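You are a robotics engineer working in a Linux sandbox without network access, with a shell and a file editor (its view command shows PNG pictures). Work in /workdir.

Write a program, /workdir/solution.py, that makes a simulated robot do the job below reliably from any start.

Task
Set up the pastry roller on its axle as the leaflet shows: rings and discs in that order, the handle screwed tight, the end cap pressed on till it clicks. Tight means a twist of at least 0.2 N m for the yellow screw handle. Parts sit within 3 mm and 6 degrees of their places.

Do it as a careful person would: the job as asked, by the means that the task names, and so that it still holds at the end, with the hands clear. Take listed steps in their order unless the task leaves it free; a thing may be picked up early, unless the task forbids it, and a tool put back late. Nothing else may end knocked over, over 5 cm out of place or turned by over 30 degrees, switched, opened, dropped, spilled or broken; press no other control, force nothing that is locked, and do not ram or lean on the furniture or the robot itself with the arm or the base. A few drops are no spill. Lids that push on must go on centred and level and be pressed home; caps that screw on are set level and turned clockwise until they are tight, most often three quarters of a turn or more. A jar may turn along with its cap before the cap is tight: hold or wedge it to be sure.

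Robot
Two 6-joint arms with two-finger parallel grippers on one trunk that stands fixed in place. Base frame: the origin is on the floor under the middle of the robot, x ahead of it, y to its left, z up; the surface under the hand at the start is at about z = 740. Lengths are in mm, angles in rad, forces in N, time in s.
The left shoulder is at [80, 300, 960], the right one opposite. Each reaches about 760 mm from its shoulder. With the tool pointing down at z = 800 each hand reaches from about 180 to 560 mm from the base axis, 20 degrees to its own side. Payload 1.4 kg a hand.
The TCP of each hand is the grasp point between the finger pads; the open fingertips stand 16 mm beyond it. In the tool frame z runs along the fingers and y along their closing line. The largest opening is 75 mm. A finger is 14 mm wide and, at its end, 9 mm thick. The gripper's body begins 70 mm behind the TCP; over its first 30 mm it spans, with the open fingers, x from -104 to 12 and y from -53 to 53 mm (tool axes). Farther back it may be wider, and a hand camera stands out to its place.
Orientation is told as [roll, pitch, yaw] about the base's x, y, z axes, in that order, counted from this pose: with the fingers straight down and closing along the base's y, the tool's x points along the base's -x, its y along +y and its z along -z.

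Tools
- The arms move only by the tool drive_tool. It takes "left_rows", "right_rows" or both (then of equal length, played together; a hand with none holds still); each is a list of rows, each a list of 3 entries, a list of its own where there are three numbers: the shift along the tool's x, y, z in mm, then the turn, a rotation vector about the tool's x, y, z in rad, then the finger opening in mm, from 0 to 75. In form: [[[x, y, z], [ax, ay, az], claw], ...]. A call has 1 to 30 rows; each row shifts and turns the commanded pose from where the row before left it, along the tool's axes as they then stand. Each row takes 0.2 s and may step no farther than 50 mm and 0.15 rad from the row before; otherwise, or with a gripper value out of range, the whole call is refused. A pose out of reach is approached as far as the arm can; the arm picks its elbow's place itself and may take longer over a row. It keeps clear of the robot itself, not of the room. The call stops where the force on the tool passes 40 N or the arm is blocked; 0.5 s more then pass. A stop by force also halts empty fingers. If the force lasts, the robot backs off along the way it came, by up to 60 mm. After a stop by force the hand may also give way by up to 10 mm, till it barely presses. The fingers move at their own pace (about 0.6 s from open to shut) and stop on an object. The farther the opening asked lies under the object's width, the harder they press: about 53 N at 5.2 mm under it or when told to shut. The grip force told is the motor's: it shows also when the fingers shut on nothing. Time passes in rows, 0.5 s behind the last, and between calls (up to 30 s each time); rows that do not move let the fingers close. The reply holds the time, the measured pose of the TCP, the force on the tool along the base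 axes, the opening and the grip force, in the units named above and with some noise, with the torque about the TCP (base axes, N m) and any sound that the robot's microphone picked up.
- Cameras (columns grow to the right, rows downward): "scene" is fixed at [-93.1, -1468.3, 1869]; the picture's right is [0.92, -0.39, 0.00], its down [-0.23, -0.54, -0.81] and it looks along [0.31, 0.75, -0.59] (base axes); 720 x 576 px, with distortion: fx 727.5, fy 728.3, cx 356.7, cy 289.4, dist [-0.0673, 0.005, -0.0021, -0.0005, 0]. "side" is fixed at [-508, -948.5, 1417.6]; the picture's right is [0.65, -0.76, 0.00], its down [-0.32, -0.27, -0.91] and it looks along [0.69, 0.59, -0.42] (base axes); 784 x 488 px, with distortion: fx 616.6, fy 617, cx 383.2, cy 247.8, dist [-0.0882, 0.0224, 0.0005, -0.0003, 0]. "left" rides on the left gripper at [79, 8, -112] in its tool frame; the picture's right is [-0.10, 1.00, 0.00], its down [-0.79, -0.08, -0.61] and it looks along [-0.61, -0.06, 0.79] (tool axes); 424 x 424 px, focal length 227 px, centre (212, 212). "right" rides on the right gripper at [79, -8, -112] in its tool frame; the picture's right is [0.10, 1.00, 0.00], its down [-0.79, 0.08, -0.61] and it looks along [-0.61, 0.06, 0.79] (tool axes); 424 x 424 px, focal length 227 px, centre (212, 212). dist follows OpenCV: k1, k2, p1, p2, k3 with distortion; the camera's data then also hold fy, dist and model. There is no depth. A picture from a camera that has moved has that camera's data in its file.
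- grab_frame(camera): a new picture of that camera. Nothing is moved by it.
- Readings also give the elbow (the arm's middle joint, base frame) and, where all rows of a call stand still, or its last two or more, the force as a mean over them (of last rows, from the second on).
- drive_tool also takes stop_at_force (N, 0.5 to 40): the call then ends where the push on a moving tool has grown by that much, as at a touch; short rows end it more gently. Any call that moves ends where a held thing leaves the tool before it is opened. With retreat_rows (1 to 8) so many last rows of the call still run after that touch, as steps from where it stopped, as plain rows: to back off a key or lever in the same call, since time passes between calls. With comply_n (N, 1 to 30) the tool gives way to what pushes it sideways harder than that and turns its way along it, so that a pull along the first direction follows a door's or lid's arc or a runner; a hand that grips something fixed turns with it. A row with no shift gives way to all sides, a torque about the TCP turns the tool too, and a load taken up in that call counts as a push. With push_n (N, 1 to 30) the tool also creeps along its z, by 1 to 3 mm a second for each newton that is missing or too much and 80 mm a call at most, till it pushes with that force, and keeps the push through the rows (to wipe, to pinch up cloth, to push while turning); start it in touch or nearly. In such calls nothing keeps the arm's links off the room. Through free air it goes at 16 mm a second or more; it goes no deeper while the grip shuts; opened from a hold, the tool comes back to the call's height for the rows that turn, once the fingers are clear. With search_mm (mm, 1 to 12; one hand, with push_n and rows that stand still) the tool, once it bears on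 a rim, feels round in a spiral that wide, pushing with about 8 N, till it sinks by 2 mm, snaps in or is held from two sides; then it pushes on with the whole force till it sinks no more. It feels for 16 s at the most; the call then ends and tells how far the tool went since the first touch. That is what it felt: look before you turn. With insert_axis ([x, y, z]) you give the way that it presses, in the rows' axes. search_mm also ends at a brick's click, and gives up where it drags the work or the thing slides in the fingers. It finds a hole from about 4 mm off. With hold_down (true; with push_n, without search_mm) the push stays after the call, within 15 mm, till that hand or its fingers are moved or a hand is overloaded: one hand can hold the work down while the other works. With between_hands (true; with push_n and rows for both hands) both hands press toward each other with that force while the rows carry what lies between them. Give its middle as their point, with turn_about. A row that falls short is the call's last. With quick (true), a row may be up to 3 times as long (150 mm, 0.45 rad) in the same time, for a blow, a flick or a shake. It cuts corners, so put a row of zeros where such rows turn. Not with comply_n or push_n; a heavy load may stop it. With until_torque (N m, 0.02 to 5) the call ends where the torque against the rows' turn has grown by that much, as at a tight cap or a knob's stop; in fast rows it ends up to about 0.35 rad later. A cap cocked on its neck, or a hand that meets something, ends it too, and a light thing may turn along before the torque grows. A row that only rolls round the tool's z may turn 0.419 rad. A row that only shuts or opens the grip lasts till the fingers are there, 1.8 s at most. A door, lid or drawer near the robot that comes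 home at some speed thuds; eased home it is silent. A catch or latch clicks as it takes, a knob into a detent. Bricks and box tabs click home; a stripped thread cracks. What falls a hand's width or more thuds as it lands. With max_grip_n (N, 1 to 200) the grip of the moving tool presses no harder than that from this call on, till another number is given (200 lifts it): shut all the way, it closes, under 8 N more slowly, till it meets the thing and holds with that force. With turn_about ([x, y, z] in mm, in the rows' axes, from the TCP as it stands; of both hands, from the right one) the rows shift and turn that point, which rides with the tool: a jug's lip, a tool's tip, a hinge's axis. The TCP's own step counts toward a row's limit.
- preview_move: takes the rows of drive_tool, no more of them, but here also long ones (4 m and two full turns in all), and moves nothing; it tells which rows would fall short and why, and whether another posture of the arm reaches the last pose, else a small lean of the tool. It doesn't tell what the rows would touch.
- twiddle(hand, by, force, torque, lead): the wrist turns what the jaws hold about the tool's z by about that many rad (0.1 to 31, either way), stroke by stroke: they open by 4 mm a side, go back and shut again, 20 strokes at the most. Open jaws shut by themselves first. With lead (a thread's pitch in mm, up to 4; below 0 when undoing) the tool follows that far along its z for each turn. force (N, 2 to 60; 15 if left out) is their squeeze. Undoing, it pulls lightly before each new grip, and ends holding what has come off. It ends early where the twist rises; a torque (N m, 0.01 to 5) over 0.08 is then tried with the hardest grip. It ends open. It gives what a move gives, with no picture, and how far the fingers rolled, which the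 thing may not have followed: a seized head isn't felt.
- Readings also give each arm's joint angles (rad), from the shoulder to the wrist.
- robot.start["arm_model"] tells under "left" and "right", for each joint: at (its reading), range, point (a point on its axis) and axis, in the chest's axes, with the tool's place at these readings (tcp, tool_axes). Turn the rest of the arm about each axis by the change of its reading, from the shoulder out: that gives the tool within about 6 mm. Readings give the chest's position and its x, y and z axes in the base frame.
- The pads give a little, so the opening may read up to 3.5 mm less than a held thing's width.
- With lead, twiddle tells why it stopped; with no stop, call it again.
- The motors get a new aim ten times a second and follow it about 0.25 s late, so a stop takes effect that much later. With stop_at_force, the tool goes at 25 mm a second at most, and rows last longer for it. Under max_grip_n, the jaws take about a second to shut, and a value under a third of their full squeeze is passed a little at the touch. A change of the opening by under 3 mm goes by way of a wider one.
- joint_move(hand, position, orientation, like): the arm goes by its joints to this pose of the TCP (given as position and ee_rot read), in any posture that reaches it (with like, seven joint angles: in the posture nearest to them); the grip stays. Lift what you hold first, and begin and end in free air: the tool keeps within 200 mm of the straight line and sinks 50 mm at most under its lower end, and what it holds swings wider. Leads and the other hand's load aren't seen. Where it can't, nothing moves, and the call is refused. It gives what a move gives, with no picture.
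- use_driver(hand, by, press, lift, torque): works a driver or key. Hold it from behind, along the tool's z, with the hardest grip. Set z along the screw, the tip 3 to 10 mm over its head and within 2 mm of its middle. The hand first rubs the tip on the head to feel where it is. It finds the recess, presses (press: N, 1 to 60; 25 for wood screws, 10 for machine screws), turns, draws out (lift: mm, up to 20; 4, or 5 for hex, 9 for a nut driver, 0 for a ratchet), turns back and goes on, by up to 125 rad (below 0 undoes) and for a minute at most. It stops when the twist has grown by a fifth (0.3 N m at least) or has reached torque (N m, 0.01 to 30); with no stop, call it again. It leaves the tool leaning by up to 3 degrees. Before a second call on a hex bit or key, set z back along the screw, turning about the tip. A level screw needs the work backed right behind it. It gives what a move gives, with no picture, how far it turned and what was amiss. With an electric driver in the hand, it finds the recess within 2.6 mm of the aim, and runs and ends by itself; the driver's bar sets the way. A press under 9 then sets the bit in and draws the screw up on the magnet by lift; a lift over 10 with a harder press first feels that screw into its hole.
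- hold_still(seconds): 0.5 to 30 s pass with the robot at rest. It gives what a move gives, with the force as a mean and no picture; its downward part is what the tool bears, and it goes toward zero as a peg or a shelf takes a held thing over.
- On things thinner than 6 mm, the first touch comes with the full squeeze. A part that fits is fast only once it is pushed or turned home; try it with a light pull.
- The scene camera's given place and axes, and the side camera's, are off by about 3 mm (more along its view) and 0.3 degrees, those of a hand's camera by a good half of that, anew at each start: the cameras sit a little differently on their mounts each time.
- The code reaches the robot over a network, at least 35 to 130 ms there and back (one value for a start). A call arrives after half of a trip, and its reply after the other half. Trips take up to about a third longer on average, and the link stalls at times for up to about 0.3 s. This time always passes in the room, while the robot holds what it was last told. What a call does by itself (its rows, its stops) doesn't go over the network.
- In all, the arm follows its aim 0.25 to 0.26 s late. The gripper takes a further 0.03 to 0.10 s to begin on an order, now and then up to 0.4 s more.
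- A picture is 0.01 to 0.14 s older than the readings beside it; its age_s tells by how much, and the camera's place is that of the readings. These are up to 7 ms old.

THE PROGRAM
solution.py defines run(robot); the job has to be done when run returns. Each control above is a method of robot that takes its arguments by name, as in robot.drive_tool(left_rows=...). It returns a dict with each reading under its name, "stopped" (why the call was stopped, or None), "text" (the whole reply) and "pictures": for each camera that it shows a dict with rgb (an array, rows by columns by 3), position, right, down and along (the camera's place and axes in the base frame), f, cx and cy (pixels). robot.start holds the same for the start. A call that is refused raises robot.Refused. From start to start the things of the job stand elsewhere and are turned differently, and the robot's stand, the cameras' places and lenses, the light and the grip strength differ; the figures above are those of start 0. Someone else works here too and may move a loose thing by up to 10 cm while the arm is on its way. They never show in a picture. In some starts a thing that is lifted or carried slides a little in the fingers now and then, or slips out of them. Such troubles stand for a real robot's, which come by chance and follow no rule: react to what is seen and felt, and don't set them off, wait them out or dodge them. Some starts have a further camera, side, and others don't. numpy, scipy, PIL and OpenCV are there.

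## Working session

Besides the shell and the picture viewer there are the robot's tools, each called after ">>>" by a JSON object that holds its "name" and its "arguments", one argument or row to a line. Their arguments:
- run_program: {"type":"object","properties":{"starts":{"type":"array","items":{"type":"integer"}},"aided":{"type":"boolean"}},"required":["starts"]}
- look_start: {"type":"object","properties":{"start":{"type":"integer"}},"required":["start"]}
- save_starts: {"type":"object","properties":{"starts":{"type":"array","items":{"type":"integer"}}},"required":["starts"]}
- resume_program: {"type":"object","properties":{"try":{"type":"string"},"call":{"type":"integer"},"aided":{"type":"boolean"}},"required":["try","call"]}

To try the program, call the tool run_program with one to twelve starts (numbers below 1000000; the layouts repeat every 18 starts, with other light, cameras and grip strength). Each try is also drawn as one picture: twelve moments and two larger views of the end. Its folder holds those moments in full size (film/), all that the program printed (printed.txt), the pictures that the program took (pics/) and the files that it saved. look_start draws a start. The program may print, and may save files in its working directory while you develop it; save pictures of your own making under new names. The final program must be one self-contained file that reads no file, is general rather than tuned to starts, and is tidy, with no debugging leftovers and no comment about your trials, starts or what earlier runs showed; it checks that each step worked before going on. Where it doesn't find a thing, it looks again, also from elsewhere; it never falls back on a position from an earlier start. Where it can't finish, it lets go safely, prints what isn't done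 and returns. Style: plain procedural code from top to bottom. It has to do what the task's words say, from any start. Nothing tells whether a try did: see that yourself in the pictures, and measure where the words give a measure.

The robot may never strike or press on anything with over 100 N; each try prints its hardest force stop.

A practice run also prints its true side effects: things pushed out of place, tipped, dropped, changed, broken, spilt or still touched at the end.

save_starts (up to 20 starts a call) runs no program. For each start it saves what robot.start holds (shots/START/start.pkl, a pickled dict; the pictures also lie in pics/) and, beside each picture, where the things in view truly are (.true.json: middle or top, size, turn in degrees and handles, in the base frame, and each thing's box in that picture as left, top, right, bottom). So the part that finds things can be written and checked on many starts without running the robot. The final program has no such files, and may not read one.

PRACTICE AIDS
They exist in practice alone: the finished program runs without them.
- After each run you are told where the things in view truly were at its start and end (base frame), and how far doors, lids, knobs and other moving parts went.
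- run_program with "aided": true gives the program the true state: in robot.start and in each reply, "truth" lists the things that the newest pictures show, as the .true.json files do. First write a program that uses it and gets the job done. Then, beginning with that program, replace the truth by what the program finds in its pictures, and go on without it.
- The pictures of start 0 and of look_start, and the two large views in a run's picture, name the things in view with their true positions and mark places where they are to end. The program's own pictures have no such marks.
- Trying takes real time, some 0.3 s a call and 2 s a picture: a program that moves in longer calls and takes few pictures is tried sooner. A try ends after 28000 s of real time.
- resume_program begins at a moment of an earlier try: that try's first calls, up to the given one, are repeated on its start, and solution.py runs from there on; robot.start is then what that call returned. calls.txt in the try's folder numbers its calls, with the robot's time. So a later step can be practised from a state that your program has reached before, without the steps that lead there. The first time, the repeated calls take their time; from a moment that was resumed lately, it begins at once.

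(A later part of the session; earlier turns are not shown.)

>>> {"name": "run_program", "arguments": {
  "starts": [137,138,139,140,141,142,143,144,145,146,147,148],
  "aided": true
}}

```text
start 137: the program ran to its end; ended at 979 s after 440 calls; force stops 0; side effects: none; picture: runs/030_start137/film.png
truly, at the start (base frame, mm): white guide ring middle [450.0, 21.0, 761.0], turned -45.0 degrees; yellow fluted disc middle [267.0, 82.0, 761.0], turned -45.0 degrees; orange ribbed ring middle [489.0, 210.0, 749.0], turned -67.0 degrees; yellow fluted disc middle [389.0, 82.0, 761.0], turned -45.0 degrees; green dotted ring middle [555.0, 155.0, 749.0], turned 2.0 degrees; yellow fluted disc middle [511.0, 82.0, 761.0], turned -45.0 degrees; blue grooved ring middle [350.0, -89.0, 749.0], turned 22.0 degrees; yellow fluted disc middle [328.0, 21.0, 761.0], turned -45.0 degrees; white guide ring middle [389.0, 204.0, 761.0], turned -45.0 degrees; yellow screw handle middle [563.0, 25.0, 772.0], turned 10.0 degrees; black end cap middle [633.0, 36.0, 749.0], turned -66.0 degrees; wooden peg board middle [389.0, 82.0, 751.0], turned -45.0 degrees; yellow pineapple cookie middle [164.0, 249.0, 757.0], turned -45.0 degrees; brown cocoa cookie middle [211.0, 296.0, 757.0], turned -45.0 degrees; roller axle middle [509.0, -102.0, 844.0], turned -45.0 degrees; long cookie tray middle [187.0, 319.0, 744.0], turned -45.0 degrees
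truly, at the end (base frame, mm): white guide ring middle [509.0, -102.0, 819.0], turned -32.0 degrees; yellow fluted disc middle [509.0, -102.0, 857.0], turned -113.0 degrees; orange ribbed ring middle [509.0, -102.0, 843.0], turned -146.0 degrees; yellow fluted disc middle [509.0, -102.0, 829.0], turned -86.0 degrees; green dotted ring middle [509.0, -102.0, 871.0], turned -66.0 degrees; yellow fluted disc middle [509.0, -102.0, 913.0], turned -10.0 degrees; blue grooved ring middle [509.0, -102.0, 899.0], turned -1.0 degrees; yellow fluted disc middle [509.0, -102.0, 885.0], turned -84.0 degrees; white guide ring middle [509.0, -102.0, 923.0], turned -70.0 degrees; yellow screw handle middle [509.0, -102.0, 960.0], turned 73.0 degrees; black end cap middle [509.0, -102.0, 993.0], turned -60.0 degrees; brown cocoa cookie middle [257.0, 436.0, 757.0], turned -45.0 degrees; yellow pineapple cookie middle [211.0, 389.0, 757.0], turned -45.0 degrees; yellow pineapple cookie middle [304.0, 389.0, 757.0], turned -45.0 degrees; white sugar cookie middle [164.0, 342.0, 757.0], turned -45.0 degrees; leaflet middle [275.0, 696.0, 873.0], turned -45.0 degrees
The roller is set up.

start 138: the program ran to its end; ended at 974 s after 431 calls; force stops 0; side effects: none; picture: runs/030_start138/film.png
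truly, at the start (base frame, mm): white guide ring middle [414.0, 127.0, 761.0], turned -45.0 degrees; yellow fluted disc middle [232.0, 188.0, 761.0], turned -45.0 degrees; orange ribbed ring middle [610.0, 38.0, 749.0], turned -37.0 degrees; yellow fluted disc middle [354.0, 188.0, 761.0], turned -45.0 degrees; green dotted ring middle [547.0, 216.0, 749.0], turned 65.0 degrees; yellow fluted disc middle [475.0, 188.0, 761.0], turned -45.0 degrees; blue grooved ring middle [307.0, 376.0, 749.0], turned -148.0 degrees; yellow fluted disc middle [293.0, 127.0, 761.0], turned -45.0 degrees; white guide ring middle [354.0, 310.0, 761.0], turned -45.0 degrees; yellow screw handle middle [523.0, 79.0, 772.0], turned -8.0 degrees; black end cap middle [523.0, 287.0, 749.0], turned 162.0 degrees; wooden peg board middle [354.0, 188.0, 751.0], turned -45.0 degrees; brown cocoa cookie middle [175.0, 402.0, 757.0], turned -45.0 degrees; yellow pineapple cookie middle [129.0, 355.0, 757.0], turned -45.0 degrees; brown cocoa cookie middle [82.0, 308.0, 757.0], turned -45.0 degrees; roller axle middle [474.0, 4.0, 844.0], turned -45.0 degrees
truly, at the end (base frame, mm): white guide ring middle [474.0, 4.0, 819.0], turned -93.0 degrees; yellow fluted disc middle [474.0, 4.0, 857.0], turned -163.0 degrees; orange ribbed ring middle [474.0, 4.0, 843.0], turned -55.0 degrees; yellow fluted disc middle [474.0, 4.0, 913.0], turned -67.0 degrees; green dotted ring middle [474.0, 4.0, 871.0], turned 27.0 degrees; yellow fluted disc middle [474.0, 4.0, 885.0], turned -85.0 degrees; blue grooved ring middle [474.0, 4.0, 899.0], turned -153.0 degrees; yellow fluted disc middle [474.0, 4.0, 829.0], turned -72.0 degrees; white guide ring middle [474.0, 4.0, 923.0], turned -88.0 degrees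; yellow screw handle middle [474.0, 4.0, 960.0], turned 24.0 degrees; black end cap middle [474.0, 4.0, 993.0], turned 130.0 degrees; yellow pineapple cookie middle [175.0, 495.0, 757.0], turned -45.0 degrees; brown cocoa cookie middle [175.0, 402.0, 757.0], turned -45.0 degrees; yellow pineapple cookie middle [269.0, 495.0, 757.0], turned -45.0 degrees; white sugar cookie middle [129.0, 448.0, 757.0], turned -45.0 degrees; brown cocoa cookie middle [222.0, 542.0, 757.0], turned -45.0 degrees
The roller is set up.

start 139: the program ran to its end; ended at 941 s after 484 calls; force stops 0; side effects: none; picture: runs/030_start139/film.png
truly, at the start (base frame, mm): white guide ring middle [433.0, -11.0, 761.0], turned -49.0 degrees; yellow fluted disc middle [256.0, 64.0, 761.0], turned -49.0 degrees; orange ribbed ring middle [633.0, -131.0, 749.0], turned 21.0 degrees; yellow fluted disc middle [377.0, 54.0, 761.0], turned -49.0 degrees; green dotted ring middle [295.0, 223.0, 749.0], turned -135.0 degrees; yellow fluted disc middle [499.0, 45.0, 761.0], turned -49.0 degrees; blue grooved ring middle [321.0, 120.0, 765.0], turned -49.0 degrees; yellow fluted disc middle [312.0, -2.0, 761.0], turned -49.0 degrees; white guide ring middle [387.0, 175.0, 761.0], turned -49.0 degrees; yellow screw handle middle [585.0, 134.0, 772.0], turned -21.0 degrees; black end cap middle [625.0, -35.0, 749.0], turned 70.0 degrees; yellow pineapple cookie middle [164.0, 249.0, 757.0], turned -45.0 degrees; brown cocoa cookie middle [211.0, 296.0, 757.0], turned -45.0 degrees; wooden peg board middle [377.0, 54.0, 751.0], turned -49.0 degrees; brown cocoa cookie middle [117.0, 202.0, 757.0], turned -45.0 degrees; long cookie tray middle [187.0, 319.0, 744.0],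 turned -45.0 degrees
truly, at the end (base frame, mm): white guide ring middle [509.0, -102.0, 819.0], turned -59.0 degrees; yellow fluted disc middle [509.0, -102.0, 885.0], turned -109.0 degrees; orange ribbed ring middle [509.0, -102.0, 843.0], turned 32.0 degrees; yellow fluted disc middle [509.0, -101.0, 829.0], turned -79.0 degrees; green dotted ring middle [509.0, -102.0, 871.0], turned -174.0 degrees; yellow fluted disc middle [509.0, -102.0, 913.0], turned -19.0 degrees; blue grooved ring middle [509.0, -102.0, 899.0], turned -101.0 degrees; yellow fluted disc middle [509.0, -102.0, 857.0], turned -78.0 degrees; white guide ring middle [509.0, -102.0, 923.0], turned -103.0 degrees; yellow screw handle middle [509.0, -102.0, 960.0], turned 3.0 degrees; black end cap middle [509.0, -102.0, 993.0], turned 80.0 degrees; brown cocoa cookie middle [257.0, 436.0, 757.0], turned -45.0 degrees; yellow pineapple cookie middle [211.0, 389.0, 757.0], turned -45.0 degrees; yellow pineapple cookie middle [304.0, 389.0, 757.0], turned -45.0 degrees; white sugar cookie middle [164.0, 342.0, 757.0], turned -45.0 degrees; leaflet middle [275.0, 696.0, 873.0], turned -45.0 degrees
The roller is set up.

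start 140: the program ran to its end; ended at 988 s after 465 calls; force stops 0; side effects: none; picture: runs/030_start140/film.png
truly, at the start (base frame, mm): white guide ring middle [412.0, 31.0, 761.0], turned -48.0 degrees; yellow fluted disc middle [233.0, 101.0, 761.0], turned -48.0 degrees; orange ribbed ring middle [272.0, 283.0, 749.0], turned -75.0 degrees; yellow fluted disc middle [355.0, 95.0, 761.0], turned -48.0 degrees; green dotted ring middle [567.0, -91.0, 749.0], turned -149.0 degrees; yellow fluted disc middle [476.0, 89.0, 761.0], turned -48.0 degrees; blue grooved ring middle [538.0, 207.0, 749.0], turned -132.0 degrees; yellow fluted disc middle [291.0, 37.0, 761.0], turned -48.0 degrees; white guide ring middle [361.0, 216.0, 761.0], turned -48.0 degrees; yellow screw handle middle [557.0, 15.0, 772.0], turned 65.0 degrees; black end cap middle [619.0, -29.0, 749.0], turned 129.0 degrees; wooden peg board middle [355.0, 95.0, 751.0], turned -48.0 degrees; roller axle middle [474.0, -66.0, 844.0], turned -45.0 degrees; brown cocoa cookie middle [175.0, 331.0, 757.0], turned -45.0 degrees; yellow pineapple cookie middle [129.0, 284.0, 757.0], turned -45.0 degrees; brown cocoa cookie middle [82.0, 238.0, 757.0], turned -45.0 degrees
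truly, at the end (base frame, mm): white guide ring middle [473.0, -67.0, 923.0], turned -55.0 degrees; yellow fluted disc middle [473.0, -67.0, 885.0], turned -130.0 degrees; orange ribbed ring middle [474.0, -67.0, 843.0], turned -116.0 degrees; yellow fluted disc middle [474.0, -67.0, 829.0], turned -42.0 degrees; green dotted ring middle [473.0, -67.0, 871.0], turned -131.0 degrees; yellow fluted disc middle [473.0, -67.0, 913.0], turned -88.0 degrees; blue grooved ring middle [473.0, -67.0, 899.0], turned -170.0 degrees; yellow fluted disc middle [473.0, -67.0, 857.0], turned -76.0 degrees; white guide ring middle [474.0, -67.0, 819.0], turned -97.0 degrees; yellow screw handle middle [474.0, -67.0, 960.0], turned 149.0 degrees; black end cap middle [474.0, -67.0, 992.0], turned 104.0 degrees; brown cocoa cookie middle [222.0, 471.0, 757.0], turned -45.0 degrees; yellow pineapple cookie middle [175.0, 424.0, 757.0], turned -45.0 degrees; yellow pineapple cookie middle [269.0, 424.0, 757.0], turned -45.0 degrees; white sugar cookie middle [129.0, 378.0, 757.0], turned -45.0 degrees; brown cocoa cookie middle [175.0, 331.0, 757.0], turned -45.0 degrees
The roller is set up.

start 141: the program ran to its end; ended at 992 s after 443 calls; force stops 0; side effects: none; picture: runs/030_start141/film.png
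truly, at the start (base frame, mm): white guide ring middle [389.0, 120.0, 761.0], turned -44.0 degrees; yellow fluted disc middle [205.0, 178.0, 761.0], turned -44.0 degrees; orange ribbed ring middle [489.0, 18.0, 749.0], turned 46.0 degrees; yellow fluted disc middle [327.0, 180.0, 761.0], turned -44.0 degrees; green dotted ring middle [586.0, 73.0, 749.0], turned 112.0 degrees; yellow fluted disc middle [449.0, 182.0, 761.0], turned -44.0 degrees; blue grooved ring middle [411.0, 332.0, 749.0], turned 136.0 degrees; yellow fluted disc middle [267.0, 118.0, 761.0], turned -44.0 degrees; white guide ring middle [325.0, 302.0, 761.0], turned -44.0 degrees; yellow screw handle middle [546.0, 153.0, 772.0], turned -138.0 degrees; black end cap middle [558.0, -103.0, 749.0], turned 47.0 degrees; roller axle middle [438.0, -31.0, 844.0], turned -45.0 degrees; wooden peg board middle [327.0, 180.0, 751.0], turned -44.0 degrees; brown cocoa cookie middle [140.0, 366.0, 757.0], turned -45.0 degrees; yellow pineapple cookie middle [233.0, 460.0, 757.0], turned -45.0 degrees; long cookie tray middle [117.0, 390.0, 744.0], turned -45.0 degrees
truly, at the end (base frame, mm): white guide ring middle [438.0, -31.0, 819.0], turned -58.0 degrees; yellow fluted disc middle [438.0, -31.0, 913.0], turned -128.0 degrees; orange ribbed ring middle [438.0, -31.0, 843.0], turned 123.0 degrees; yellow fluted disc middle [438.0, -31.0, 857.0], turned -61.0 degrees; green dotted ring middle [438.0, -31.0, 871.0], turned 100.0 degrees; yellow fluted disc middle [438.0, -31.0, 885.0], turned -91.0 degrees; blue grooved ring middle [438.0, -31.0, 899.0], turned 86.0 degrees; yellow fluted disc middle [438.0, -31.0, 829.0], turned -83.0 degrees; white guide ring middle [438.0, -31.0, 923.0],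 turned -82.0 degrees; yellow screw handle middle [438.0, -31.0, 960.0], turned -168.0 degrees; black end cap middle [438.0, -31.0, 993.0], turned 61.0 degrees; yellow pineapple cookie middle [233.0, 460.0, 757.0], turned -45.0 degrees; brown cocoa cookie middle [187.0, 506.0, 757.0], turned -45.0 degrees; yellow pineapple cookie middle [140.0, 460.0, 757.0], turned -45.0 degrees; brown cocoa cookie middle [140.0, 366.0, 757.0], turned -45.0 degrees; long cookie tray middle [117.0, 390.0, 744.0], turned -45.0 degrees
The roller is set up.

start 142: the program ran to its end; ended at 801 s after 382 calls; force stops 0; side effects: none; picture: runs/030_start142/film.png
truly, at the start (base frame, mm): white guide ring middle [413.0, -333.0, 761.0], turned -103.0 degrees; yellow fluted disc middle [367.0, -146.0, 761.0], turned -103.0 degrees; orange ribbed ring middle [303.0, -360.0, 754.0], turned 142.0 degrees; yellow fluted disc middle [432.0, -249.0, 761.0], turned -103.0 degrees; green dotted ring middle [432.0, -548.0, 753.0], turned -39.0 degrees; yellow fluted disc middle [496.0, -352.0, 761.0], turned -103.0 degrees; blue grooved ring middle [455.0, -104.0, 753.0], turned -151.0 degrees; yellow fluted disc middle [348.0, -230.0, 761.0], turned -103.0 degrees; white guide ring middle [534.0, -184.0, 761.0], turned -103.0 degrees; yellow screw handle middle [581.0, -573.0, 772.0], turned -38.0 degrees; black end cap middle [620.0, -292.0, 749.0], turned 104.0 degrees; clear gift box middle [383.0, 228.0, 758.0], turned -90.0 degrees; roller axle middle [388.0, -482.0, 844.0], turned -90.0 degrees; red divider strip middle [517.0, 323.0, 760.0], turned -90.0 degrees; yellow pineapple cookie middle [326.0, 76.0, 757.0], turned -90.0 degrees; brown cocoa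 cookie middle [392.0, 76.0, 757.0], turned -90.0 degrees
truly, at the end (base frame, mm): white guide ring middle [388.0, -482.0, 819.0], turned -158.0 degrees; yellow fluted disc middle [388.0, -482.0, 857.0], turned -168.0 degrees; orange ribbed ring middle [388.0, -482.0, 843.0], turned 166.0 degrees; yellow fluted disc middle [388.0, -482.0, 829.0], turned -143.0 degrees; green dotted ring middle [388.0, -482.0, 871.0], turned -39.0 degrees; yellow fluted disc middle [388.0, -482.0, 885.0], turned -78.0 degrees; blue grooved ring middle [388.0, -482.0, 899.0], turned 118.0 degrees; yellow fluted disc middle [388.0, -482.0, 913.0], turned -140.0 degrees; white guide ring middle [388.0, -482.0, 923.0], turned -160.0 degrees; yellow screw handle middle [388.0, -482.0, 960.0], turned -26.0 degrees; black end cap middle [388.0, -482.0, 993.0], turned 74.0 degrees; roller axle middle [388.0, -482.0, 844.0], turned -92.0 degrees; clear gift box middle [383.0, 228.0, 758.0], turned -90.0 degrees; wooden peg board middle [431.0, -249.0, 751.0], turned -103.0 degrees
The roller is set up.

start 143: the program ran to its end; ended at 1045 s after 474 calls; force stops 0; side effects: none; picture: runs/030_start143/film.png
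truly, at the start (base frame, mm): white guide ring middle [386.0, 85.0, 761.0], turned -44.0 degrees; yellow fluted disc middle [202.0, 142.0, 761.0], turned -44.0 degrees; orange ribbed ring middle [381.0, 349.0, 749.0], turned -57.0 degrees; yellow fluted disc middle [324.0, 144.0, 761.0], turned -44.0 degrees; green dotted ring middle [217.0, 309.0, 749.0], turned 146.0 degrees; yellow fluted disc middle [445.0, 147.0, 761.0], turned -44.0 degrees; blue grooved ring middle [538.0, 111.0, 749.0], turned -91.0 degrees; yellow fluted disc middle [264.0, 82.0, 761.0], turned -44.0 degrees; white guide ring middle [321.0, 266.0, 761.0], turned -44.0 degrees; yellow screw handle middle [573.0, -65.0, 772.0], turned 124.0 degrees; black end cap middle [409.0, 285.0, 749.0], turned 23.0 degrees; roller axle middle [438.0, -31.0, 844.0], turned -45.0 degrees; brown cocoa cookie middle [140.0, 366.0, 757.0], turned -45.0 degrees; wooden peg board middle [324.0, 144.0, 751.0], turned -44.0 degrees; yellow pineapple cookie middle [233.0, 460.0, 757.0], turned -45.0 degrees; yellow pineapple cookie middle [93.0, 320.0, 757.0], turned -45.0 degrees
truly, at the end (base frame, mm): white guide ring middle [438.0, -31.0, 819.0], turned -91.0 degrees; yellow fluted disc middle [439.0, -31.0, 913.0], turned -94.0 degrees; orange ribbed ring middle [439.0, -31.0, 843.0], turned -122.0 degrees; yellow fluted disc middle [438.0, -31.0, 829.0], turned -82.0 degrees; green dotted ring middle [439.0, -31.0, 871.0], turned 47.0 degrees; yellow fluted disc middle [439.0, -31.0, 885.0], turned -94.0 degrees; blue grooved ring middle [439.0, -31.0, 899.0], turned -118.0 degrees; yellow fluted disc middle [439.0, -31.0, 857.0], turned -3.0 degrees; white guide ring middle [439.0, -31.0, 923.0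], turned -85.0 degrees; yellow screw handle middle [438.0, -31.0, 960.0], turned 151.0 degrees; black end cap middle [438.0, -31.0, 992.0], turned -15.0 degrees; yellow pineapple cookie middle [233.0, 460.0, 757.0], turned -45.0 degrees; brown cocoa cookie middle [187.0, 506.0, 757.0], turned -45.0 degrees; yellow pineapple cookie middle [140.0, 460.0, 757.0], turned -45.0 degrees; brown cocoa cookie middle [140.0, 366.0, 757.0], turned -45.0 degrees; white sugar cookie middle [93.0, 413.0, 757.0], turned -45.0 degrees
The roller is set up.

start 144: the program ran to its end; ended at 752 s after 378 calls; force stops 0; side effects: none; picture: runs/030_start144/film.png
truly, at the start (base frame, mm): white guide ring middle [401.0, -313.0, 761.0], turned -94.0 degrees; yellow fluted disc middle [328.0, -135.0, 761.0], turned -94.0 degrees; orange ribbed ring middle [521.0, -450.0, 749.0], turned -167.0 degrees; yellow fluted disc middle [407.0, -227.0, 761.0], turned -94.0 degrees; green dotted ring middle [475.0, -41.0, 749.0], turned 1.0 degrees; yellow fluted disc middle [487.0, -320.0, 761.0], turned -94.0 degrees; blue grooved ring middle [320.0, -406.0, 749.0], turned 18.0 degrees; yellow fluted disc middle [322.0, -221.0, 761.0], turned -94.0 degrees; white guide ring middle [500.0, -148.0, 761.0], turned -94.0 degrees; yellow screw handle middle [624.0, -367.0, 772.0], turned 151.0 degrees; black end cap middle [489.0, -537.0, 749.0], turned -15.0 degrees; clear gift box middle [383.0, 278.0, 758.0], turned -90.0 degrees; roller axle middle [388.0, -432.0, 844.0], turned -90.0 degrees; wooden peg board middle [407.0, -227.0, 751.0], turned -94.0 degrees; yellow pineapple cookie middle [326.0, 126.0, 757.0], turned -90.0 degrees; brown cocoa cookie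 middle [392.0, 126.0, 757.0], turned -90.0 degrees
truly, at the end (base frame, mm): white guide ring middle [387.0, -432.0, 819.0], turned -133.0 degrees; yellow fluted disc middle [388.0, -432.0, 829.0], turned -157.0 degrees; orange ribbed ring middle [387.0, -432.0, 843.0], turned -151.0 degrees; yellow fluted disc middle [388.0, -432.0, 885.0], turned -135.0 degrees; green dotted ring middle [387.0, -432.0, 871.0], turned -46.0 degrees; yellow fluted disc middle [388.0, -432.0, 857.0], turned -68.0 degrees; blue grooved ring middle [388.0, -432.0, 899.0], turned 18.0 degrees; yellow fluted disc middle [388.0, -432.0, 913.0], turned -139.0 degrees; white guide ring middle [388.0, -432.0, 923.0], turned -157.0 degrees; yellow screw handle middle [388.0, -432.0, 960.0], turned 160.0 degrees; black end cap middle [388.0, -432.0, 993.0], turned -37.0 degrees; roller axle middle [388.0, -432.0, 844.0], turned -92.0 degrees; clear gift box middle [383.0, 278.0, 758.0], turned -90.0 degrees; red divider strip middle [517.0, 373.0, 760.0], turned -90.0 degrees
The roller is set up.

start 145: the program ran to its end; ended at 1007 s after 471 calls; force stops 0; side effects: none; picture: runs/030_start145/film.png
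truly, at the start (base frame, mm): white guide ring middle [414.0, 55.0, 761.0], turned -41.0 degrees; yellow fluted disc middle [228.0, 104.0, 761.0], turned -41.0 degrees; orange ribbed ring middle [443.0, 287.0, 749.0], turned 53.0 degrees; yellow fluted disc middle [349.0, 111.0, 761.0], turned -41.0 degrees; green dotted ring middle [336.0, -60.0, 754.0], turned -30.0 degrees; yellow fluted disc middle [471.0, 119.0, 761.0], turned -41.0 degrees; blue grooved ring middle [528.0, 233.0, 749.0], turned -140.0 degrees; yellow fluted disc middle [292.0, 47.0, 761.0], turned -41.0 degrees; white guide ring middle [341.0, 233.0, 761.0], turned -41.0 degrees; yellow screw handle middle [588.0, 70.0, 772.0], turned -118.0 degrees; black end cap middle [660.0, 45.0, 749.0], turned 178.0 degrees; wooden peg board middle [349.0, 111.0, 751.0], turned -41.0 degrees; roller axle middle [474.0, -66.0, 844.0], turned -45.0 degrees; brown cocoa cookie middle [175.0, 331.0, 757.0], turned -45.0 degrees; yellow pineapple cookie middle [129.0, 284.0, 757.0], turned -45.0 degrees; long cookie tray middle [152.0, 354.0, 744.0], turned -45.0 degrees
truly, at the end (base frame, mm): white guide ring middle [473.0, -66.0, 819.0], turned -37.0 degrees; yellow fluted disc middle [473.0, -67.0, 857.0], turned -178.0 degrees; orange ribbed ring middle [474.0, -67.0, 843.0], turned 14.0 degrees; yellow fluted disc middle [473.0, -67.0, 829.0], turned -82.0 degrees; green dotted ring middle [474.0, -67.0, 871.0], turned -76.0 degrees; yellow fluted disc middle [474.0, -66.0, 913.0], turned -85.0 degrees; blue grooved ring middle [473.0, -66.0, 899.0], turned 167.0 degrees; yellow fluted disc middle [473.0, -66.0, 885.0], turned -76.0 degrees; white guide ring middle [474.0, -67.0, 923.0],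 turned -79.0 degrees; yellow screw handle middle [473.0, -66.0, 960.0], turned -105.0 degrees; black end cap middle [473.0, -66.0, 993.0], turned 160.0 degrees; brown cocoa cookie middle [222.0, 471.0, 757.0], turned -45.0 degrees; yellow pineapple cookie middle [175.0, 424.0, 757.0], turned -45.0 degrees; yellow pineapple cookie middle [269.0, 424.0, 757.0], turned -45.0 degrees; white sugar cookie middle [129.0, 378.0, 757.0], turned -45.0 degrees; brown cocoa cookie middle [175.0, 331.0, 757.0], turned -45.0 degrees
The roller is set up.

start 146: the program ran to its end; ended at 815 s after 402 calls; force stops 0; side effects: none; picture: runs/030_start146/film.png
truly, at the start (base frame, mm): white guide ring middle [455.0, -4.0, 761.0], turned -40.0 degrees; yellow fluted disc middle [268.0, 42.0, 761.0], turned -40.0 degrees; orange ribbed ring middle [716.0, -43.0, 749.0], turned -180.0 degrees; yellow fluted disc middle [389.0, 52.0, 761.0], turned -40.0 degrees; green dotted ring middle [631.0, -115.0, 749.0], turned -90.0 degrees; yellow fluted disc middle [510.0, 61.0, 761.0], turned -40.0 degrees; blue grooved ring middle [520.0, 187.0, 749.0], turned -17.0 degrees; yellow fluted disc middle [333.0, -14.0, 761.0], turned -40.0 degrees; white guide ring middle [380.0, 173.0, 761.0], turned -40.0 degrees; yellow screw handle middle [417.0, 292.0, 772.0], turned 58.0 degrees; black end cap middle [513.0, -174.0, 749.0], turned -75.0 degrees; brown cocoa cookie middle [257.0, 436.0, 757.0], turned -45.0 degrees; yellow pineapple cookie middle [304.0, 389.0, 757.0], turned -45.0 degrees; yellow pineapple cookie middle [211.0, 389.0, 757.0], turned -45.0 degrees; white sugar cookie middle [164.0, 342.0, 757.0], turned -45.0 degrees; leaflet middle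 [275.0, 696.0, 873.0], turned -45.0 degrees
truly, at the end (base frame, mm): white guide ring middle [509.0, -102.0, 923.0], turned -24.0 degrees; yellow fluted disc middle [509.0, -102.0, 857.0], turned -90.0 degrees; orange ribbed ring middle [509.0, -102.0, 843.0], turned 167.0 degrees; yellow fluted disc middle [509.0, -102.0, 885.0], turned -54.0 degrees; green dotted ring middle [509.0, -102.0, 871.0], turned -90.0 degrees; yellow fluted disc middle [509.0, -102.0, 913.0], turned -24.0 degrees; blue grooved ring middle [509.0, -102.0, 899.0], turned -46.0 degrees; yellow fluted disc middle [509.0, -102.0, 829.0], turned -58.0 degrees; white guide ring middle [509.0, -102.0, 819.0], turned -75.0 degrees; yellow screw handle middle [509.0, -102.0, 960.0], turned 79.0 degrees; black end cap middle [509.0, -102.0, 993.0], turned -141.0 degrees; brown cocoa cookie middle [257.0, 436.0, 757.0], turned -45.0 degrees; yellow pineapple cookie middle [211.0, 389.0, 757.0], turned -45.0 degrees; yellow pineapple cookie middle [304.0, 389.0, 757.0], turned -45.0 degrees; white sugar cookie middle [164.0, 342.0, 757.0], turned -45.0 degrees; leaflet middle [275.0, 696.0, 873.0], turned -45.0 degrees
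The roller is set up.

start 147: the program ran to its end; ended at 1050 s after 459 calls; force stops 0; side effects: none; picture: runs/030_start147/film.png
truly, at the start (base frame, mm): white guide ring middle [442.0, 25.0, 761.0], turned -48.0 degrees; yellow fluted disc middle [263.0, 96.0, 761.0], turned -48.0 degrees; orange ribbed ring middle [519.0, -25.0, 749.0], turned -25.0 degrees; yellow fluted disc middle [385.0, 89.0, 761.0], turned -48.0 degrees; green dotted ring middle [670.0, 55.0, 749.0], turned -82.0 degrees; yellow fluted disc middle [506.0, 82.0, 761.0], turned -48.0 degrees; blue grooved ring middle [400.0, -78.0, 754.0], turned -55.0 degrees; yellow fluted disc middle [321.0, 32.0, 761.0], turned -48.0 degrees; white guide ring middle [392.0, 211.0, 761.0], turned -48.0 degrees; yellow screw handle middle [578.0, -156.0, 772.0], turned -90.0 degrees; black end cap middle [513.0, -210.0, 749.0], turned -32.0 degrees; brown cocoa cookie middle [257.0, 436.0, 757.0], turned -45.0 degrees; yellow pineapple cookie middle [304.0, 389.0, 757.0], turned -45.0 degrees; yellow pineapple cookie middle [211.0, 389.0, 757.0], turned -45.0 degrees; white sugar cookie middle [164.0, 342.0, 757.0], turned -45.0 degrees; leaflet middle [275.0, 696.0, 873.0], turned -45.0 degrees
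truly, at the end (base frame, mm): white guide ring middle [509.0, -102.0, 923.0], turned -59.0 degrees; yellow fluted disc middle [509.0, -102.0, 885.0], turned -116.0 degrees; orange ribbed ring middle [509.0, -102.0, 843.0], turned 5.0 degrees; yellow fluted disc middle [509.0, -102.0, 829.0], turned -97.0 degrees; green dotted ring middle [509.0, -102.0, 871.0], turned -97.0 degrees; yellow fluted disc middle [509.0, -102.0, 913.0], turned -92.0 degrees; blue grooved ring middle [509.0, -102.0, 899.0], turned -1.0 degrees; yellow fluted disc middle [509.0, -102.0, 857.0], turned -85.0 degrees; white guide ring middle [509.0, -102.0, 819.0], turned -75.0 degrees; yellow screw handle middle [509.0, -102.0, 960.0], turned -101.0 degrees; black end cap middle [509.0, -102.0, 992.0], turned -19.0 degrees; brown cocoa cookie middle [257.0, 436.0, 757.0], turned -45.0 degrees; yellow pineapple cookie middle [211.0, 389.0, 757.0], turned -45.0 degrees; white sugar cookie middle [164.0, 342.0, 757.0], turned -45.0 degrees; yellow pineapple cookie middle [304.0, 389.0, 757.0], turned -45.0 degrees; leaflet middle [275.0, 696.0, 873.0], turned -45.0 degrees
The roller is set up.

start 148: the program ran to its end; ended at 959 s after 419 calls; force stops 0; side effects: none; picture: runs/030_start148/film.png
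truly, at the start (base frame, mm): white guide ring middle [436.0, 2.0, 761.0], turned -91.0 degrees; yellow fluted disc middle [352.0, 175.0, 761.0], turned -91.0 degrees; orange ribbed ring middle [614.0, -83.0, 749.0], turned 44.0 degrees; yellow fluted disc middle [437.0, 88.0, 761.0], turned -91.0 degrees; green dotted ring middle [584.0, 94.0, 749.0], turned -162.0 degrees; yellow fluted disc middle [522.0, 1.0, 761.0], turned -91.0 degrees; blue grooved ring middle [604.0, 187.0, 749.0], turned -92.0 degrees; yellow fluted disc middle [351.0, 89.0, 761.0], turned -91.0 degrees; white guide ring middle [524.0, 173.0, 761.0], turned -91.0 degrees; yellow screw handle middle [270.0, 23.0, 772.0], turned 89.0 degrees; black end cap middle [472.0, -199.0, 749.0], turned 97.0 degrees; roller axle middle [388.0, -132.0, 844.0], turned -90.0 degrees; yellow pineapple cookie middle [326.0, 426.0, 757.0], turned -90.0 degrees; brown cocoa cookie middle [326.0, 360.0, 757.0], turned -90.0 degrees; brown cocoa cookie middle [392.0, 426.0, 757.0], turned -90.0 degrees; yellow pineapple cookie middle [392.0, 360.0, 757.0], turned -90.0 degrees
truly, at the end (base frame, mm): white guide ring middle [388.0, -132.0, 923.0], turned -108.0 degrees; yellow fluted disc middle [388.0, -132.0, 885.0], turned -103.0 degrees; orange ribbed ring middle [388.0, -132.0, 843.0], turned 43.0 degrees; yellow fluted disc middle [388.0, -132.0, 829.0], turned -113.0 degrees; green dotted ring middle [388.0, -132.0, 871.0], turned 153.0 degrees; yellow fluted disc middle [388.0, -132.0, 857.0], turned -113.0 degrees; blue grooved ring middle [388.0, -132.0, 899.0], turned -136.0 degrees; yellow fluted disc middle [388.0, -132.0, 913.0], turned -102.0 degrees; white guide ring middle [388.0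, -132.0, 819.0], turned -133.0 degrees; yellow screw handle middle [388.0, -132.0, 960.0], turned 85.0 degrees; black end cap middle [388.0, -132.0, 992.0], turned 111.0 degrees; yellow pineapple cookie middle [326.0, 426.0, 757.0], turned -90.0 degrees; brown cocoa cookie middle [326.0, 360.0, 757.0], turned -90.0 degrees; brown cocoa cookie middle [392.0, 426.0, 757.0], turned -90.0 degrees; yellow pineapple cookie middle [392.0, 360.0, 757.0], turned -90.0 degrees; clear gift box middle [383.0, 578.0, 758.0], turned -90.0 degrees
The roller is set up.
```

```bash
cd /workdir && python3 ev.py 030 | cut -c1-700; rm -rf src_030; cp -r src src_030
```

```text
030_start137 wR dR <65 slid 3mm 0.02rad 0.93> oL oL dR dR gL gL dR dR bR dR wR hR sp9.0 thr-7 sp7.7 T0.24 T0.74 <411 axle [ 2.  2. -1.] 0.86> cL cL snap20 | call 440 real 1859 cpu 213.
030_start138 wR dR oR <88 gripoff 6mm 0.03rad 0.84> dR gL gL dL bL dL wL hL h h sp7.4 thr-7 sp7.9 T0.45 cL snap15 | call 431 real 1834 cpu 222.
030_start139 SEARCH-green wR dR oR <92 gripoff 4mm 0.01rad 0.90> dR gR dR bR dR wR hR <245 no room> hR <257 gripoff 7mm 0.04rad 0.83> h h h h h h h sp7.9 thr-6 sp6.4 T0.41 cL cL snap10 | call 484 real 1686 cpu 183.
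030_start140 wR dR oR dR gR dR bL bL <207 seen 1mm 0.00> SEARCH-blue SEARCH-blue bL dL wL hR hR h h sp7.6 thr-6 sp7.5 T0.41 <431 axle [ 1.  2. -0.] 0.88> cR <[438] NOTE ['the right forearm leant on something, up to 4 N']> <[439] NOTE ['the right forearm leant on something, up to 5 N']> <[440] NOTE ['the right forearm leant on something, up to 4 N']> ! ! ! snap15 | call 465 real 1843 cpu 221.
030_start141 wR dR oL oL dL gL s dL bL dL* dR dR wL wL s hL sp8.8 thr-6 sp6.3 T0.30 T0.21 T0.52 cR cR <421 seen 9mm 1.00> snap15 | call 443 real 1921 cpu 243.
030_start142 wR dR oR dR gR <117 seen 10mm 0.86> gR dR bR <161 seen 7mm 0.08> bR dR wR hR h h sp10.7 thr-9 sp7.6 T0.32 T0.48 cR snap15 | call 382 real 1528 cpu 139.
030_start143 wR dR oL oL dL gL* gL s dL bL dL* dL wL hR hR h h sp8.3 thr-7 sp6.6 T0.20 T0.43 <447 axle [ 1.  2. -1.] 0.78> cL cL snap15 | call 474 real 1982 cpu 245.
030_start144 wR dR oR dR gR dR bR dR <191 gripoff 3mm 0.02rad 0.82> wR hR h h sp8.4 thr-7 sp7.9 T0.27 T0.52 cR snap15 | call 378 real 1451 cpu 136.
030_start145 wR dR s oL oL dR dR gR dR bL bL dL wL hR hR <270 seen 35mm 0.40> hL hL sp8.5 thr-7 sp6.6 T0.67 cL h h snap15 | call 471 real 1927 cpu 228.
030_start146 wR dR DRAG <85 seen 9mm 0.78> oR <[104] NOTE ["stopped in row 8 (right hand): the force on the tool changed by as much as was asked; the commanded pose now lies on > dR gR dR bR dR wR hR <245 gripoff 5mm 0.01rad 0.86> <248 slid 9mm 0.04rad 0.90> h h sp8.3 thr-6 sp7.9 T0.46 cR <385 gripoff 1mm 0.02rad 0.47> snap15 | call 402 real 1644 cpu 148.
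030_start147 wR dR <59 slid 6mm 0.02rad 0.91> oL oL oR oR dR s gL gL s dR dR bR s dL dL wL hR hR h h sp8.6 thr-7 sp7.3 T0.40 cR snap15 <453 axle [-1. -0. -1.] 0.07> <455 axle [ 2. -3.  8.] 0.35> | call 459 real 1893 cpu 227.
030_start148 wR <40 gripoff 5mm 0.03rad 0.77> dR oR dR gL gL dL bL dL wL s hR hR sp8.8 thr-7 sp7.5 T0.24 T0.42 cR <398 seen 6mm 1.00> snap15 | call 419 real 1808 cpu 224.
```

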